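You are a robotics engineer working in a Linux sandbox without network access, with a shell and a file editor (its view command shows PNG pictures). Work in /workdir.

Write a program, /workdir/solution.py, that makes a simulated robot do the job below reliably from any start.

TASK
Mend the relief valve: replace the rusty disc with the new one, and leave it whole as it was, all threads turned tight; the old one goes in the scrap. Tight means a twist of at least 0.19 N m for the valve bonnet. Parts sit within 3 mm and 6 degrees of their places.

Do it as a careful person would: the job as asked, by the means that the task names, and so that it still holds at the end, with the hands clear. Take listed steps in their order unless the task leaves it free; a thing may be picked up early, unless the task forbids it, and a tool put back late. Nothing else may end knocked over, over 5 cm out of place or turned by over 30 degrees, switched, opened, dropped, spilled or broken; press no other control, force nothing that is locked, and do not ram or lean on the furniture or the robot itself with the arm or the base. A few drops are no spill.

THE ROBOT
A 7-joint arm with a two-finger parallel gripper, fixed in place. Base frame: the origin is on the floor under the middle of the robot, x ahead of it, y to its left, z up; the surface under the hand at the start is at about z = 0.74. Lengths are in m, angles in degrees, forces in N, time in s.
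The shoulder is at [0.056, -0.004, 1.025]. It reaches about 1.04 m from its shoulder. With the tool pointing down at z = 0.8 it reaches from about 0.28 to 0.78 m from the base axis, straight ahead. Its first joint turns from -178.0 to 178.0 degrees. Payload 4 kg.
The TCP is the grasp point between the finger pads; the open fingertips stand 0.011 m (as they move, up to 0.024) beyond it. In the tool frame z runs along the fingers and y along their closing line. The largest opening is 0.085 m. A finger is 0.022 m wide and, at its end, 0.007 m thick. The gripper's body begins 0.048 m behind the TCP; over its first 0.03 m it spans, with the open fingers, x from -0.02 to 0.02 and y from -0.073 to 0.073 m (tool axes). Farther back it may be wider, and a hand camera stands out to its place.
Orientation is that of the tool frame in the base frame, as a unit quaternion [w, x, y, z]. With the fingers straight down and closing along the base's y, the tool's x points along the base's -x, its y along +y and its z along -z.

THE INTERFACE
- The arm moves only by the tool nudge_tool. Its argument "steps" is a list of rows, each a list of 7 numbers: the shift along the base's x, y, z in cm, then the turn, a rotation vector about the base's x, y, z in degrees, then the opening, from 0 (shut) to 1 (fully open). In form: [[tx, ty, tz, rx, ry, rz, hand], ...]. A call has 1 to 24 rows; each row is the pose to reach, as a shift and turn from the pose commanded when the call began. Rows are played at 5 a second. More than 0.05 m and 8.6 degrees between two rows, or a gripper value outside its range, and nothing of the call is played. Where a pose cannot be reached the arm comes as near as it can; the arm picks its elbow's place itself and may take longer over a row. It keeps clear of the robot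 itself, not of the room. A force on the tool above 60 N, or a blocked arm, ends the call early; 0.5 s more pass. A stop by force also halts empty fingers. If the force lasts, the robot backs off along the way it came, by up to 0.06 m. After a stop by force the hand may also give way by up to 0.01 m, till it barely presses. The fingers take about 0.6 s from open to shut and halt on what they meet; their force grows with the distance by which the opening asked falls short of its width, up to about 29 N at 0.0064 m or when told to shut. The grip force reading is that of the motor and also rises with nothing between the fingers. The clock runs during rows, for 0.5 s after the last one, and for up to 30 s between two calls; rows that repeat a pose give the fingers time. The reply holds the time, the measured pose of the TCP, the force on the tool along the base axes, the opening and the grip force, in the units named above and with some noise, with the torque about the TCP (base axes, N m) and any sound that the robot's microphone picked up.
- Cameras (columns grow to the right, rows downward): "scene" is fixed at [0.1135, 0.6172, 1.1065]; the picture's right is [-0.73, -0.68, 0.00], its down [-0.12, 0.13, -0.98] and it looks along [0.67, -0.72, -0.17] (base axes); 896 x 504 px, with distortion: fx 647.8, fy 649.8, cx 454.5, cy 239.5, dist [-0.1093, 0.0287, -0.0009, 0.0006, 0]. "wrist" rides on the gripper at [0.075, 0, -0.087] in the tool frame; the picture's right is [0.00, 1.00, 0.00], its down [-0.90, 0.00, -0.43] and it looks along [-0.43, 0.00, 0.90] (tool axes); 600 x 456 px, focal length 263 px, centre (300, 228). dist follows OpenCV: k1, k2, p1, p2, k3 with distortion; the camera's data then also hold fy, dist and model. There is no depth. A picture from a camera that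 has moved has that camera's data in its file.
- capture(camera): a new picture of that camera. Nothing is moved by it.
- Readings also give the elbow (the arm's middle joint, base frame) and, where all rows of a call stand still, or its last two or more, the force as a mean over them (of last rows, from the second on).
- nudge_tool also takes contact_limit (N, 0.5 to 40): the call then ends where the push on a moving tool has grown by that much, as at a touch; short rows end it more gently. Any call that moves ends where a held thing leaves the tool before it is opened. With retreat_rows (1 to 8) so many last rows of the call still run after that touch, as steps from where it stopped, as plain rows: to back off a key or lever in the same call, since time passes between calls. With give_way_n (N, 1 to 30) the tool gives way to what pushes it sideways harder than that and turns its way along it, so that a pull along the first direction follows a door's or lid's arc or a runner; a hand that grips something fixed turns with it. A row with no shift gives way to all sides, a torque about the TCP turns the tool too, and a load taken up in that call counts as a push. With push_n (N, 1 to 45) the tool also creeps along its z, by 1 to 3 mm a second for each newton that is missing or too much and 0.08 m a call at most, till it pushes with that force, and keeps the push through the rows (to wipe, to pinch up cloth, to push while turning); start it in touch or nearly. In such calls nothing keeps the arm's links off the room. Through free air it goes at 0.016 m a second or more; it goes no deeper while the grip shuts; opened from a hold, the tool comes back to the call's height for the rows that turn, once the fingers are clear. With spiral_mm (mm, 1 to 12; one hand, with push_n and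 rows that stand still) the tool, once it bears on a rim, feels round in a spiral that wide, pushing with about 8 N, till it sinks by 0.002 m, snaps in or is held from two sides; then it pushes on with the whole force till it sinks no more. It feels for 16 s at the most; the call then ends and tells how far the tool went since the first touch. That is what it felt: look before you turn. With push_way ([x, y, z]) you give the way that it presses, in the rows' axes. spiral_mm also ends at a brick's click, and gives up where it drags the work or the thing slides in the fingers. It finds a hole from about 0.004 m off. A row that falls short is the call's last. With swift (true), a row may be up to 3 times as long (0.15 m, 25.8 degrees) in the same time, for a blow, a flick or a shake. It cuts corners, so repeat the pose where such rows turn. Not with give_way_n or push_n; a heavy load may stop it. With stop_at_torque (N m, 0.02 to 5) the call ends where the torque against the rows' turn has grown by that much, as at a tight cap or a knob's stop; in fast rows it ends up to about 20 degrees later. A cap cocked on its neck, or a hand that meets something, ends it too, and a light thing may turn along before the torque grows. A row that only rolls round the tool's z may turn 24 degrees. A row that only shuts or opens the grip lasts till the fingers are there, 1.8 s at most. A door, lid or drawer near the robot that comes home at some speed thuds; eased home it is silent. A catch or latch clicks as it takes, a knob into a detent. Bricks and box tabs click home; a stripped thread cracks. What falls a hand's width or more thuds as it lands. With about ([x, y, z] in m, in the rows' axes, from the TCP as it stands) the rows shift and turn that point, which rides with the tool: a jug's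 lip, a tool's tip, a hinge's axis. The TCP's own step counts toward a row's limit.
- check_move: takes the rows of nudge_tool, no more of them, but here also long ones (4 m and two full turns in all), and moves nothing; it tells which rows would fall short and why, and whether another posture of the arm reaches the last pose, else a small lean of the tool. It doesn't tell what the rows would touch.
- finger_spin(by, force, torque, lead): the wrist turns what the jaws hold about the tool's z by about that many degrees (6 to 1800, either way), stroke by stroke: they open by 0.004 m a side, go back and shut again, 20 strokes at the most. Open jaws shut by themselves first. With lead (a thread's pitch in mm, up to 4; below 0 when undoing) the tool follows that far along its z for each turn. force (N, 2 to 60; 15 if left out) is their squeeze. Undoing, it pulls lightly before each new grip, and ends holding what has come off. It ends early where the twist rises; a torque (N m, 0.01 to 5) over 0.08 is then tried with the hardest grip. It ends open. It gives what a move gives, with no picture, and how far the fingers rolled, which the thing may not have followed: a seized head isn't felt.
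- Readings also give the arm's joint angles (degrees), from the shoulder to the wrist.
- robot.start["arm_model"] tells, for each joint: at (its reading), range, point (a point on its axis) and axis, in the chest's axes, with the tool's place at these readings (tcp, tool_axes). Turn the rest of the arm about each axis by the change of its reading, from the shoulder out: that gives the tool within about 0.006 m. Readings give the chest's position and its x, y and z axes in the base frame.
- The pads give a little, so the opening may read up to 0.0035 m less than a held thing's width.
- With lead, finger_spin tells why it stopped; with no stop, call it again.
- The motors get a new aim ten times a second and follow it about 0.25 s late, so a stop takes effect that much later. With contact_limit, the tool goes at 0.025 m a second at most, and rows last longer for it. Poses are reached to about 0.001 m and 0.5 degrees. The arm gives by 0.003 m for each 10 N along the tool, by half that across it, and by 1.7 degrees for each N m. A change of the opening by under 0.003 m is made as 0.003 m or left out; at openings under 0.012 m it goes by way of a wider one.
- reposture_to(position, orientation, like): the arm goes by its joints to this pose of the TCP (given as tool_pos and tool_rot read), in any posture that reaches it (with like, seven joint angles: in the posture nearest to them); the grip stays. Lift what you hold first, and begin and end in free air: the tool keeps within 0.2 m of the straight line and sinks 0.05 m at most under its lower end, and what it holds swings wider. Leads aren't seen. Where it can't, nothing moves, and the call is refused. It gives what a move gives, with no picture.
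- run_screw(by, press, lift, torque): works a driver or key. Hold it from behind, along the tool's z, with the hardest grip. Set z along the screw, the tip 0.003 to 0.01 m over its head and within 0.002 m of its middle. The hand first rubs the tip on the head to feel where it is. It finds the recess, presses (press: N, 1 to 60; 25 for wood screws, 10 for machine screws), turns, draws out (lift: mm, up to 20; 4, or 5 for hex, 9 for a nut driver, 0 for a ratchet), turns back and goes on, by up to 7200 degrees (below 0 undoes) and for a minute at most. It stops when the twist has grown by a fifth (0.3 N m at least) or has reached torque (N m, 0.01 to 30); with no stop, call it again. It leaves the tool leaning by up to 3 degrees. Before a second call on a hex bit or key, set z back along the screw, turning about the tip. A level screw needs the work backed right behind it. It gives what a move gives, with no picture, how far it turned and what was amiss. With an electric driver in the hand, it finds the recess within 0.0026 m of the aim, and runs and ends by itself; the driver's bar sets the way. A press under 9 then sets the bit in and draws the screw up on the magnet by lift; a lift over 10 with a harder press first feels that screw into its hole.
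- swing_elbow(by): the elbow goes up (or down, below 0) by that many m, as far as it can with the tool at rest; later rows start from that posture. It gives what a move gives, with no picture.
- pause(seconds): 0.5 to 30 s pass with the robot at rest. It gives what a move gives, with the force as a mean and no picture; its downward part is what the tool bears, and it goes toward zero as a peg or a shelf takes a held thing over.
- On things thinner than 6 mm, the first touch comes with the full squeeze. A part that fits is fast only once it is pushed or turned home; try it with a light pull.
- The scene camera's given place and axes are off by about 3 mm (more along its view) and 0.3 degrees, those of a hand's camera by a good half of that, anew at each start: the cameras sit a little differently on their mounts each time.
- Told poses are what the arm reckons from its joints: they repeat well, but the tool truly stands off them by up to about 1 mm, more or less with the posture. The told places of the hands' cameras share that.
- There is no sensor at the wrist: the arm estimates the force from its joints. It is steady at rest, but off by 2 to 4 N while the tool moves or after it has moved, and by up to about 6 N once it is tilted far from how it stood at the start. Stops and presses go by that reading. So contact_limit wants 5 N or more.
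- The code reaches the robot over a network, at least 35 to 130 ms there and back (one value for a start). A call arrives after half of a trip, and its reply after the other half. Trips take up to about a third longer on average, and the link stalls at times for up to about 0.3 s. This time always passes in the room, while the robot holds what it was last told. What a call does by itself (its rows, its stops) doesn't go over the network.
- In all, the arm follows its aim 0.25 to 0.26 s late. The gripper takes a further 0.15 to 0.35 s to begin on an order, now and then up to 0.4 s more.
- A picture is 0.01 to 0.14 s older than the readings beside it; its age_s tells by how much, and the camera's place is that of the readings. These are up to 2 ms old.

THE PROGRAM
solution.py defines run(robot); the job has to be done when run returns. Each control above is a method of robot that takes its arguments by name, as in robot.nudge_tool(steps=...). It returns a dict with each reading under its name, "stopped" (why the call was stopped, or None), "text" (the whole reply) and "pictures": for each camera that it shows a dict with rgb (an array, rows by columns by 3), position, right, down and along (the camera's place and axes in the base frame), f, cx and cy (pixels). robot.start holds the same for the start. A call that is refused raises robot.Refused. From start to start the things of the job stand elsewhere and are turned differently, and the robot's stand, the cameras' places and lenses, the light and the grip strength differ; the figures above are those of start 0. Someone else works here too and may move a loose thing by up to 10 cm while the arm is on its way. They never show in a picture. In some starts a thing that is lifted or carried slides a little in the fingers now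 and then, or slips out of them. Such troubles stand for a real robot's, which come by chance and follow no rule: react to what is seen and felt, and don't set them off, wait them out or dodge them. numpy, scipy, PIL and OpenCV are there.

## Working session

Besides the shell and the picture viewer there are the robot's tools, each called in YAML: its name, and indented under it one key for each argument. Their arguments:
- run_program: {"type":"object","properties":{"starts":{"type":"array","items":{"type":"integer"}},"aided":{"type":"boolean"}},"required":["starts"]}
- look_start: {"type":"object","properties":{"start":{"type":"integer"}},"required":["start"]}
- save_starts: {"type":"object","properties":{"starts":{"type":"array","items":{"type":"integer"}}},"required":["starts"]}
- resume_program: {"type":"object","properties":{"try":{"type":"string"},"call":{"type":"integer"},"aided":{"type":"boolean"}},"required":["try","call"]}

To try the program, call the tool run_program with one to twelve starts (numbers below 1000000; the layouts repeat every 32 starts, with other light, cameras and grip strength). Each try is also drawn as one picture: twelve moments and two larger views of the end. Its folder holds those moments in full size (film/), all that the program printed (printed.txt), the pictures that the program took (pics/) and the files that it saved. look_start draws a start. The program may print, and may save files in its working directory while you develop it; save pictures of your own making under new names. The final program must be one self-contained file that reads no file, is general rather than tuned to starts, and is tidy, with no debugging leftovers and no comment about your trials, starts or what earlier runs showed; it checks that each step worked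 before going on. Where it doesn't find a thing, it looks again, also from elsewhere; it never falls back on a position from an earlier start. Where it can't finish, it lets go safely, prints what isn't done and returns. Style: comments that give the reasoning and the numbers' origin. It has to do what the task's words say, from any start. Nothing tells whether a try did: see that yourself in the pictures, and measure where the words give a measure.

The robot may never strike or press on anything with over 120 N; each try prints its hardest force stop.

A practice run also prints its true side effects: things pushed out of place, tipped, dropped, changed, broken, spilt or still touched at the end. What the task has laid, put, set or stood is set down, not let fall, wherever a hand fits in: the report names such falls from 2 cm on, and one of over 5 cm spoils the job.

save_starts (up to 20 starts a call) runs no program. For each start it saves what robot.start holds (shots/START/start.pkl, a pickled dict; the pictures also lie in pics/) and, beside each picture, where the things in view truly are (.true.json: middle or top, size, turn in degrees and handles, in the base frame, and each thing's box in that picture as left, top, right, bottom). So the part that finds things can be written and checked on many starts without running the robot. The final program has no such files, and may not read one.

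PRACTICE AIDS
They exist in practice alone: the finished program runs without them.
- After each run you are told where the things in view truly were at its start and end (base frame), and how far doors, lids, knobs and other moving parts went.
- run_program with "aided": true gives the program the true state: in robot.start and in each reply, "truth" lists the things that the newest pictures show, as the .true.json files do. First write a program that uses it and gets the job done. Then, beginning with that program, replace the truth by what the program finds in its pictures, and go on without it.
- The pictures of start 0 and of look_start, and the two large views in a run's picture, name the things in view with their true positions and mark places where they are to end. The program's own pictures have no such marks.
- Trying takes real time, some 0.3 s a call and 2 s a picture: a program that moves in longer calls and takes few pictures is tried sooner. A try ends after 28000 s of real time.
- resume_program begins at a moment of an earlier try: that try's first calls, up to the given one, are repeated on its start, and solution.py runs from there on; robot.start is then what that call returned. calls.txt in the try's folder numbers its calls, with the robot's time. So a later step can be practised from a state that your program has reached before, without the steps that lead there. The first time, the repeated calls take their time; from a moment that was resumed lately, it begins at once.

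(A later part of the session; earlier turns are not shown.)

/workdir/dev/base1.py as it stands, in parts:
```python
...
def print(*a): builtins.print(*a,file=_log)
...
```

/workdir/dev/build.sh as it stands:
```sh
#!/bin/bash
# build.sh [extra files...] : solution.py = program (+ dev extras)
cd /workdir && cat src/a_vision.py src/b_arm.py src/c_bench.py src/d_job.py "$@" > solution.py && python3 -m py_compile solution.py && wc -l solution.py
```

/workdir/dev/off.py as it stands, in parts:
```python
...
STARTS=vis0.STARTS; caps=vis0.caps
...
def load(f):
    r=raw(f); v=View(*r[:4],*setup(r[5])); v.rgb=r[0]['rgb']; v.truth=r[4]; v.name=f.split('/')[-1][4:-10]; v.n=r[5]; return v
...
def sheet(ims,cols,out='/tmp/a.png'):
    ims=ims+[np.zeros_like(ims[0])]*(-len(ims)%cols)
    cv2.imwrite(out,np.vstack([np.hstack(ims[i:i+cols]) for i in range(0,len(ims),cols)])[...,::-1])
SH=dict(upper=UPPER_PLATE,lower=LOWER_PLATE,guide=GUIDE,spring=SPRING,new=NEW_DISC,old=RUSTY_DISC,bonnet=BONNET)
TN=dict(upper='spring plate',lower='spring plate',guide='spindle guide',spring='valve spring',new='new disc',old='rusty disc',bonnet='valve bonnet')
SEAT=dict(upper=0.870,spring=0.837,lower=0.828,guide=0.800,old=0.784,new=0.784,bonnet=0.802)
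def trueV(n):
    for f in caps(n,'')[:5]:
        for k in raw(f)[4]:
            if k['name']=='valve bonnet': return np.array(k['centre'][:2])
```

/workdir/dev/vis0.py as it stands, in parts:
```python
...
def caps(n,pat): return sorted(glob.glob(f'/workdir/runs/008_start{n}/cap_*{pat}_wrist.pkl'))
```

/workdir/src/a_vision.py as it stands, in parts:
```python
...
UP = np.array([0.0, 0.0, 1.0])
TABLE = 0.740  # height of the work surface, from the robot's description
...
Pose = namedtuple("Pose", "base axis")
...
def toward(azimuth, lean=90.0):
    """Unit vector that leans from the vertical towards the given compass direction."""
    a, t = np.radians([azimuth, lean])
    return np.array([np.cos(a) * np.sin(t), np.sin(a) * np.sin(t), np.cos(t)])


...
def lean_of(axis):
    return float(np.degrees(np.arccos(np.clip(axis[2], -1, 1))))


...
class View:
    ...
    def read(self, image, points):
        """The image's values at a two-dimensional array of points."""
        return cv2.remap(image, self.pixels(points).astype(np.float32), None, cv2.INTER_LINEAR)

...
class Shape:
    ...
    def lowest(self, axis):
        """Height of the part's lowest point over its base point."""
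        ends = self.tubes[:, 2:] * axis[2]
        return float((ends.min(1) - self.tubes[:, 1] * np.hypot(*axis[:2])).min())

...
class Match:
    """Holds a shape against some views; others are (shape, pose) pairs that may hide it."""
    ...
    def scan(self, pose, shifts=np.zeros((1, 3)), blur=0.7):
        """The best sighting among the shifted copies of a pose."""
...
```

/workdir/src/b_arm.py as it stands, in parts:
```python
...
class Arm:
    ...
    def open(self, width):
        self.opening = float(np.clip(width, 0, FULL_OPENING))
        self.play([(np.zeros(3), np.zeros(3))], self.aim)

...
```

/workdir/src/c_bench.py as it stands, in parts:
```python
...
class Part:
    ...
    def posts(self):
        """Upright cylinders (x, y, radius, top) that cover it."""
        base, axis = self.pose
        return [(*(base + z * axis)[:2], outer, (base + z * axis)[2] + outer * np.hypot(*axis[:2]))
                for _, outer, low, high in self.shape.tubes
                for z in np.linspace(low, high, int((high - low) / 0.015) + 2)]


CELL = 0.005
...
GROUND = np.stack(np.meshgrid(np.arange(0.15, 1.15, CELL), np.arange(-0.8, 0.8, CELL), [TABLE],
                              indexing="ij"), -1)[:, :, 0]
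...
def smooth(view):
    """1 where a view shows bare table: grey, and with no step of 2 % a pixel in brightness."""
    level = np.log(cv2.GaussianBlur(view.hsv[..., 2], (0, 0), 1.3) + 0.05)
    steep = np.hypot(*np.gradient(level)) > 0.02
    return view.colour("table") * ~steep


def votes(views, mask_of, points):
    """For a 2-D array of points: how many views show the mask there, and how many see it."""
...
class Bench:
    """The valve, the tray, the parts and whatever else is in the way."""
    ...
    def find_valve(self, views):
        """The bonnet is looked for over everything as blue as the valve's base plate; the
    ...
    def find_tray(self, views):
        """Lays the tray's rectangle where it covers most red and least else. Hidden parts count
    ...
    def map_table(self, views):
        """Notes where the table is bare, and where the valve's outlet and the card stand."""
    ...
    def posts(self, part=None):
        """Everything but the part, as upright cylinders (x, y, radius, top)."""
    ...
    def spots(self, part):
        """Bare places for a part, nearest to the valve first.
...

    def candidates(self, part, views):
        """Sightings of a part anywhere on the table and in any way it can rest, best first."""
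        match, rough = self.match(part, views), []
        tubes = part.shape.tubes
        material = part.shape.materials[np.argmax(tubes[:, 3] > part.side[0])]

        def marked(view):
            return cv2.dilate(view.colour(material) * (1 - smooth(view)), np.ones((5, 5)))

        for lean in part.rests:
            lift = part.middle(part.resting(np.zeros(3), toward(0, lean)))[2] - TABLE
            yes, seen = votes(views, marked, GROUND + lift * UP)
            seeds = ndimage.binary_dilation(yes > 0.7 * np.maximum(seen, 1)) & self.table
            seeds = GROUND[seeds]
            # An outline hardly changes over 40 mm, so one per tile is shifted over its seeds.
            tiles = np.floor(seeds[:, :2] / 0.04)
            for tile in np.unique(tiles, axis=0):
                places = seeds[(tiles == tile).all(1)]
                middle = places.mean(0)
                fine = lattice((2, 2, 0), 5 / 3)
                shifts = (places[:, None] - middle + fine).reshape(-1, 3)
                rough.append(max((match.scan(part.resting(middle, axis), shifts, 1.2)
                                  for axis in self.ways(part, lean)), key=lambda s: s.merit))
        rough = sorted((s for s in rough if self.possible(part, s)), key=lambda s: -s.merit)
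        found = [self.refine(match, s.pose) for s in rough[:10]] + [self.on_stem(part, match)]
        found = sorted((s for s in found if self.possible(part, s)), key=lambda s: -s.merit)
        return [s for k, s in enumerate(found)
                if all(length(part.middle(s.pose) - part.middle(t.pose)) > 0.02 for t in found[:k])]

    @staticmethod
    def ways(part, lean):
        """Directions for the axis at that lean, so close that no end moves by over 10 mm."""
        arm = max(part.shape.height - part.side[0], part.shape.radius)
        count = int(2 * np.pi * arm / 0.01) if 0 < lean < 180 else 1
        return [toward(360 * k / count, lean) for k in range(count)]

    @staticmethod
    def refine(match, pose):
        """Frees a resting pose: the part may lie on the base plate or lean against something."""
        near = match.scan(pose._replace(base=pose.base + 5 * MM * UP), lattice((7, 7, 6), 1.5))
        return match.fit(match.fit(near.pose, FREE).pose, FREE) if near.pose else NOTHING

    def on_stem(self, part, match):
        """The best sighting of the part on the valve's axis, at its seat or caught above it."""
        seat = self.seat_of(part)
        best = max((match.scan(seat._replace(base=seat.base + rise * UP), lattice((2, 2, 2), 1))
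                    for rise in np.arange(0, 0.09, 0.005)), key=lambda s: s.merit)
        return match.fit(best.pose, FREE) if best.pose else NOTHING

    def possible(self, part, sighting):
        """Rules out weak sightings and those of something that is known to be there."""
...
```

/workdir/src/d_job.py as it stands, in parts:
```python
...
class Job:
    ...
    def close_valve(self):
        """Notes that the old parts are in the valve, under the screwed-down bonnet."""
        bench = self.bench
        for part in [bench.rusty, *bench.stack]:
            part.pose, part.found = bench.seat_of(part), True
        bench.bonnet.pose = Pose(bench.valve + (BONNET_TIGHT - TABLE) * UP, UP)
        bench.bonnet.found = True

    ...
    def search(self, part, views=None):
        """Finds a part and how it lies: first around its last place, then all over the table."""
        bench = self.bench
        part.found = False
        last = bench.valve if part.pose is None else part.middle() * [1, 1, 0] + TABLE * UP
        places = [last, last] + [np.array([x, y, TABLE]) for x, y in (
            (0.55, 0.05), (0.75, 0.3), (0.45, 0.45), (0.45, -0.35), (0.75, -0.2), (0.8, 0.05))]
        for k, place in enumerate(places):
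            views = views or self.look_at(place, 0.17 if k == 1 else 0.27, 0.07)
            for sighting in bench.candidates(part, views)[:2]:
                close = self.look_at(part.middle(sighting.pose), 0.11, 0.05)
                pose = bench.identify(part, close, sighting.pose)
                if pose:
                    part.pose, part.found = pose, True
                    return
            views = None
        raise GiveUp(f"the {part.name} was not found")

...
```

```bash
cd /workdir; cat > /tmp/t.py <<'E'
exec(open('/workdir/dev/off.py').read())
ims=[]
for n in STARTS:
    vs=[load(f) for f in caps(n,'')[:4]]; T={t['name']:t for v in vs for t in v.truth}
    b=Bench(); t0=time.time(); b.valve=b.find_valve(vs); t05=time.time(); b.tray=b.find_tray(vs); b.map_table(vs); t1=time.time()
    j=Job.__new__(Job); j.bench=b; j.close_valve()
    print(n,'V err',(b.valve[:2]-trueV(n))*1e3,'tray',b.tray[0][:2]-T['scrap']['top'][:2] if 'scrap' in T else None,b.tray[1],'t %.1f %.1f'%(t05-t0,t1-t05),T['new disc']['centre'][:2],flush=True)
    im=np.zeros(GROUND.shape,np.uint8); im[b.table]=60; im[b.room>0]=110; im[b.room>0.05]=150
    im=cv2.resize(im,None,fx=2,fy=2,interpolation=0)
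    def uv(p): return (int((p[1]+0.8)/CELL*2),int((p[0]-0.15)/CELL*2))
    for p in b.posts(): cv2.circle(im,uv(p),int(p[2]/CELL*2),(255,int(min(255,(p[3]-TABLE)*900)),0),1)
    cv2.circle(im,uv(T['new disc']['centre']),5,(0,255,255),-1)
    cv2.circle(im,uv(b.spots(b.bonnet)[0]),5,(0,255,0),-1)
    im=im[::-1,::-1].copy(); cv2.putText(im,str(n),(5,20),0,0.7,(255,255,255),2); ims.append(im)
sheet(ims,3)
E
time python3 /tmp/t.py
```

```text
0 V err [0.24 0.05] tray [ 0.01 -0.  ] 95 t 0.3 0.3 [0.705, 0.163]
1 V err [ 0.42 -1.03] tray [0. 0.] 95 t 0.4 0.3 [0.6, 0.112]
2 V err [ 0.41 -0.13] tray [0. 0.] 85 t 0.4 0.3 [0.542, 0.095]
4 V err [0.5  0.38] tray [ 0.01 -0.  ] 85 t 0.4 0.3 [0.62, 0.295]
5 V err [ 0.63 -0.36] tray [ 0.01 -0.  ] 85 t 0.4 0.3 [0.555, 0.1]
6 V err [ 1.12 -0.21] tray [0.01 0.  ] 95 t 0.4 0.3 [0.724, -0.001]
7 V err [ 0.47 -0.31] tray [ 0.01 -0.  ] 85 t 0.4 0.3 [0.609, 0.027]
8 V err [ 0.19 -0.26] tray [ 0.01 -0.  ] 85 t 0.4 0.3 [0.64, 0.124]
9 V err [1.04 0.43] tray [ 0.01 -0.  ] 95 t 0.3 0.3 [0.817, 0.036]
10 V err [ 0.42 -0.34] tray [ 0.01 -0.  ] 85 t 0.3 0.3 [0.557, -0.025]
12 V err [ 0.22 -0.13] tray [ 0. -0.] 85 t 0.4 0.3 [0.618, 0.008]
19 V err [-0.84  0.18] tray [ 0. -0.] 85 t 0.4 0.3 [0.816, 0.154]
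real	0m13.364s
user	0m18.589s
sys	0m0.743s
```

View /tmp/a.png

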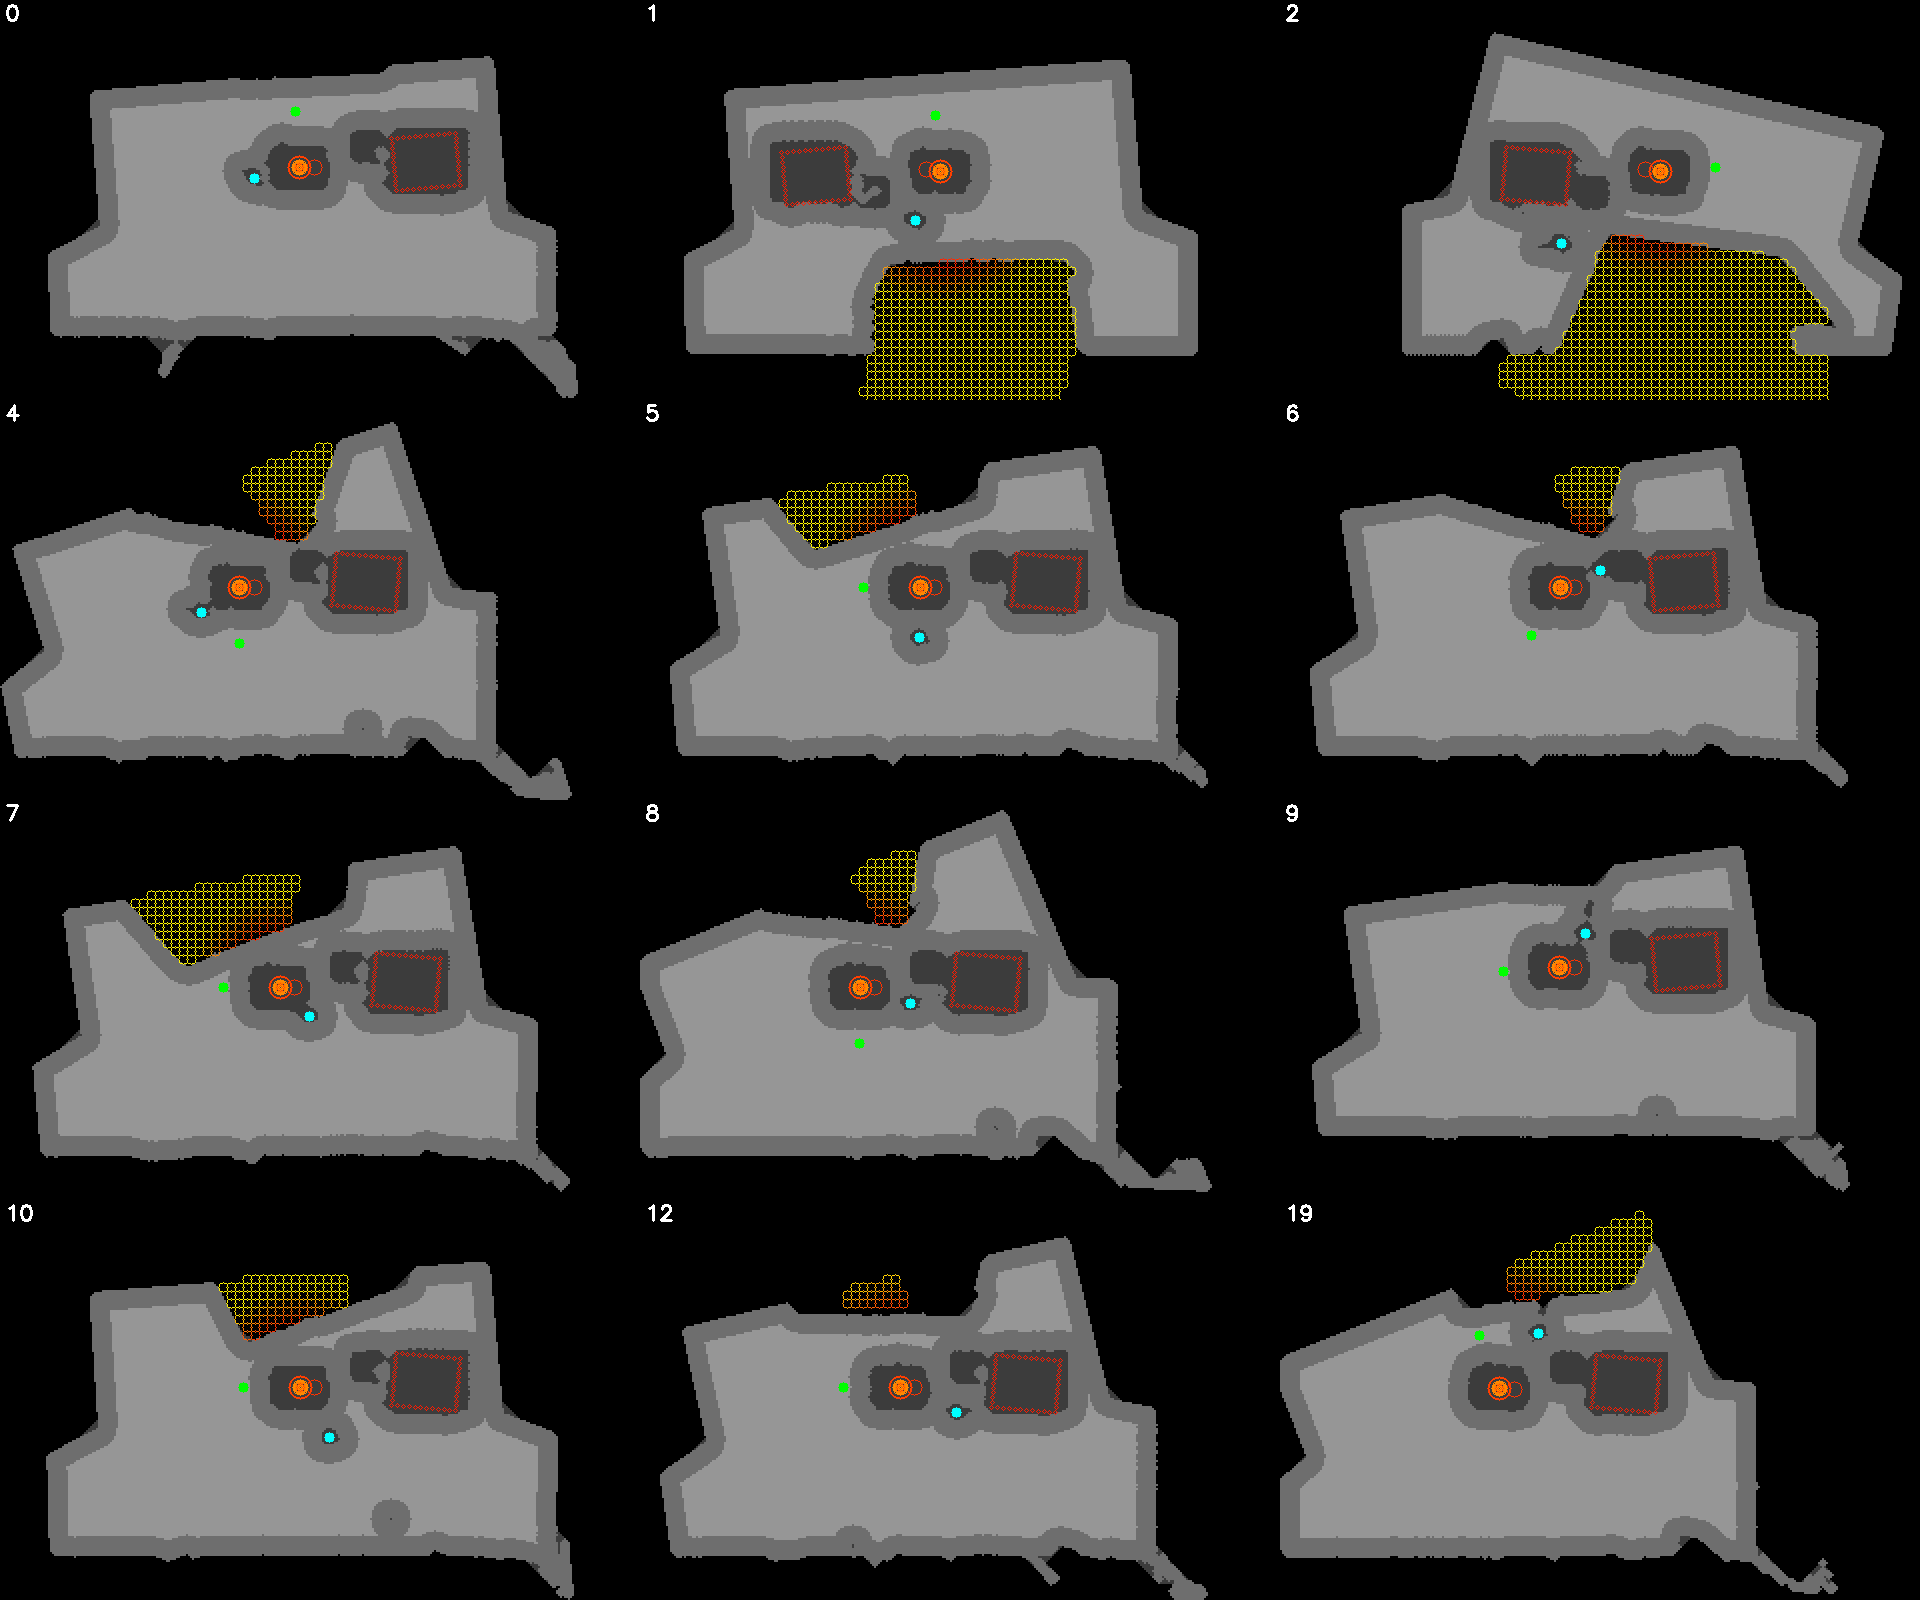

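```bash
cd /workdir; python3 - <<'E'
s=open('src/c_bench.py').read()
a=s.index('    def candidates(self, part, views):'); b=s.index('    @staticmethod\n    def ways')
s=s[:a]+'''    def candidates(self, part, views):
        """Yields the likeliest sightings of a part, anywhere on the table. It usually stands, so
        the slow search through all the ways it can lie comes second."""
        match = self.match(part, views)
        for leans in (part.rests[:1], part.rests[1:]):
            rough = [s for lean in leans for s in self.sweep(part, views, lean)]
            rough = sorted((s for s in rough if self.possible(part, s)), key=lambda s: -s.merit)
            found = [self.refine(match, s.pose) for s in rough[:6]]
            found += [self.on_stem(part, match)] if leans[0] == 0 and part.pose else []
            found = sorted((s for s in found if self.possible(part, s)), key=lambda s: -s.merit)
            yield from [s for s in found[:1] if s.good or (leans[0] > 0 and s.edges > 0.25)]

    def sweep(self, part, views, lean):
        """Rough sightings at one lean, wherever the views show the colour of the part's widest
        piece and no bare table."""
        shape = part.shape
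        widest = np.argmax(shape.tubes[:, 1])
        height = shape.tubes[widest, 2:].mean()
        lift = height * np.cos(np.radians(lean)) - shape.lowest(toward(0, lean))

        def marked(view):
            colour = view.colour(shape.materials[widest]) * (1 - smooth(view))
            return cv2.morphologyEx(colour, cv2.MORPH_CLOSE, np.ones((9, 9)))

        yes, seen = votes(views, marked, GROUND + lift * UP)
        seeds = ndimage.binary_opening(yes > 0.7 * np.maximum(seen, 1), np.ones((2, 2)))
        seeds = GROUND[ndimage.binary_dilation(seeds) & self.table] + lift * UP
        # An outline hardly changes over 40 mm, so one per tile is shifted over all its seeds.
        tiles, match = np.floor(seeds[:, :2] / 0.04), Match(shape, views)
        quarters = np.array([[-1, -1, 0], [-1, 1, 0], [1, -1, 0], [1, 1, 0]]) * CELL / 4
        for tile in np.unique(tiles, axis=0):
            places = seeds[(tiles == tile).all(1)]
            middle = places.mean(0)
            shifts = (places[:, None] - middle + quarters).reshape(-1, 3)
            yield max((match.scan(Pose(middle - height * axis, axis), shifts, 1.2)
                       for axis in self.ways(part, lean)), key=lambda s: s.merit)

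'''+s[b:]
open('src/c_bench.py','w').write(s)
s=open('src/d_job.py').read()
s=s.replace("for sighting in bench.candidates(part, views)[:2]:","for sighting in bench.candidates(part, views):")
open('src/d_job.py','w').write(s)
E
cat > /tmp/t.py <<'E'
exec(open('/workdir/dev/off.py').read())
for n in STARTS:
    vs=[load(f) for f in caps(n,'')[:4]]; T={t['name']:t for v in vs for t in v.truth}
    b=Bench(); b.valve=b.find_valve(vs); b.tray=b.find_tray(vs); b.map_table(vs); t1=time.time()
    j=Job.__new__(Job); j.bench=b; j.close_valve()
    print(n,T['new disc']['centre'][:2],end=' ')
    for s in b.candidates(b.new,vs):
        print('%.1fs'%(time.time()-t1),(s.pose.base.round(3).tolist(),round(lean_of(s.pose.axis)),round(s.edges,2),round(s.colour,2),round(s.merit,1)),end=' ',flush=True)
    print('%.1fs'%(time.time()-t1))
E
time timeout 500 python3 /tmp/t.py
```

```text
0 [0.705, 0.163] 0.6s ([0.705, 0.163, 0.74], 0, np.float64(0.52), np.float64(0.83), np.float64(3.9)) 4.2s
1 [0.6, 0.112] 0.5s ([0.6, 0.111, 0.738], 0, np.float64(0.51), np.float64(0.81), np.float64(3.9)) 5.0s
2 [0.542, 0.095] 0.3s ([0.543, 0.095, 0.739], 0, np.float64(0.49), np.float64(0.87), np.float64(3.2)) 4.9s
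4 [0.62, 0.295] 0.4s ([0.621, 0.296, 0.74], 0, np.float64(0.5), np.float64(0.77), np.float64(3.5)) 5.2s
5 [0.555, 0.1] 0.7s ([0.555, 0.1, 0.739], 0, np.float64(0.54), np.float64(0.82), np.float64(4.3)) 6.1s
6 [0.724, -0.001] 0.7s ([0.725, -0.001, 0.74], 0, np.float64(0.55), np.float64(0.86), np.float64(4.0)) 6.6s
7 [0.609, 0.027] 0.5s ([0.61, 0.026, 0.738], 0, np.float64(0.54), np.float64(0.82), np.float64(4.3)) 6.3s
8 [0.64, 0.124] 0.5s ([0.64, 0.123, 0.738], 0, np.float64(0.49), np.float64(0.84), np.float64(3.8)) 8.5s
9 [0.817, 0.036] 0.5s ([0.817, 0.037, 0.741], 0, np.float64(0.56), np.float64(0.89), np.float64(3.1)) 3.7s
10 [0.557, -0.025] 0.6s ([0.557, -0.025, 0.74], 0, np.float64(0.53), np.float64(0.84), np.float64(4.4)) 7.5s ([0.837, 0.044, 0.77], 99, np.float64(0.27), np.float64(0.47), np.float64(0.2)) 7.5s
12 [0.618, 0.008] 0.4s ([0.618, 0.008, 0.739], 0, np.float64(0.49), np.float64(0.82), np.float64(3.8)) 5.2s ([0.867, -0.005, 0.762], 96, np.float64(0.25), np.float64(0.69), np.float64(0.3)) 5.2s
19 [0.816, 0.154] 0.4s ([0.815, 0.154, 0.74], 1, np.float64(0.52), np.float64(0.92), np.float64(3.0)) 4.4s
real	1m23.432s
user	1m28.609s
sys	0m1.179s
```

```bash
cd /workdir; dev/build.sh dev/harness.py
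```

```text
1669 solution.py
```

run_program:
  starts: [0,2]
  aided: true

```text
start 0: the program ran to its end; ended at 701 s after 481 calls; force stops 0; side effects: none; picture: runs/009_start0/film.png
truly, at the start (base frame, m): new disc middle [0.705, 0.163, 0.792], turned 19.0 degrees; valve bonnet middle [0.73, 0.05, 0.858], turned -90.0 degrees; scrap top [0.74, -0.26, 0.744], turned -90.0 degrees
truly, at the end (base frame, m): valve bonnet middle [0.73, 0.05, 0.859], turned -47.0 degrees; rusty disc middle [0.74, -0.26, 0.796], turned -115.0 degrees; scrap top [0.74, -0.26, 0.744], turned -90.0 degrees; relief valve leaflet middle [1.058, 0.061, 0.873], turned -87.0 degrees; scrap tray middle [0.74, -0.26, 0.755], turned -90.0 degrees
Stopped: the bonnet did not come tight. Not done: tighten the bonnet.
t=701 views=78 []

start 2: the program ran to its end; ended at 717 s after 496 calls; force stops 0; side effects: none; picture: runs/009_start2/film.png
truly, at the start (base frame, m): new disc middle [0.542, 0.095, 0.792], turned 53.0 degrees; valve bonnet middle [0.72, -0.15, 0.858], turned 90.0 degrees; scrap top [0.71, 0.16, 0.744], turned 90.0 degrees; scrap tray middle [0.71, 0.16, 0.755], turned 90.0 degrees
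truly, at the end (base frame, m): valve bonnet middle [0.72, -0.15, 0.858], turned -159.0 degrees; rusty disc middle [0.711, 0.16, 0.796], turned 117.0 degrees; scrap top [0.71, 0.16, 0.744], turned 90.0 degrees; relief valve leaflet middle [0.433, -0.229, 0.873], turned 83.0 degrees; scrap tray middle [0.71, 0.16, 0.755], turned 90.0 degrees
The valve has its new disc and is tight; the rusty disc is in the scrap.
t=717 views=78 []
```

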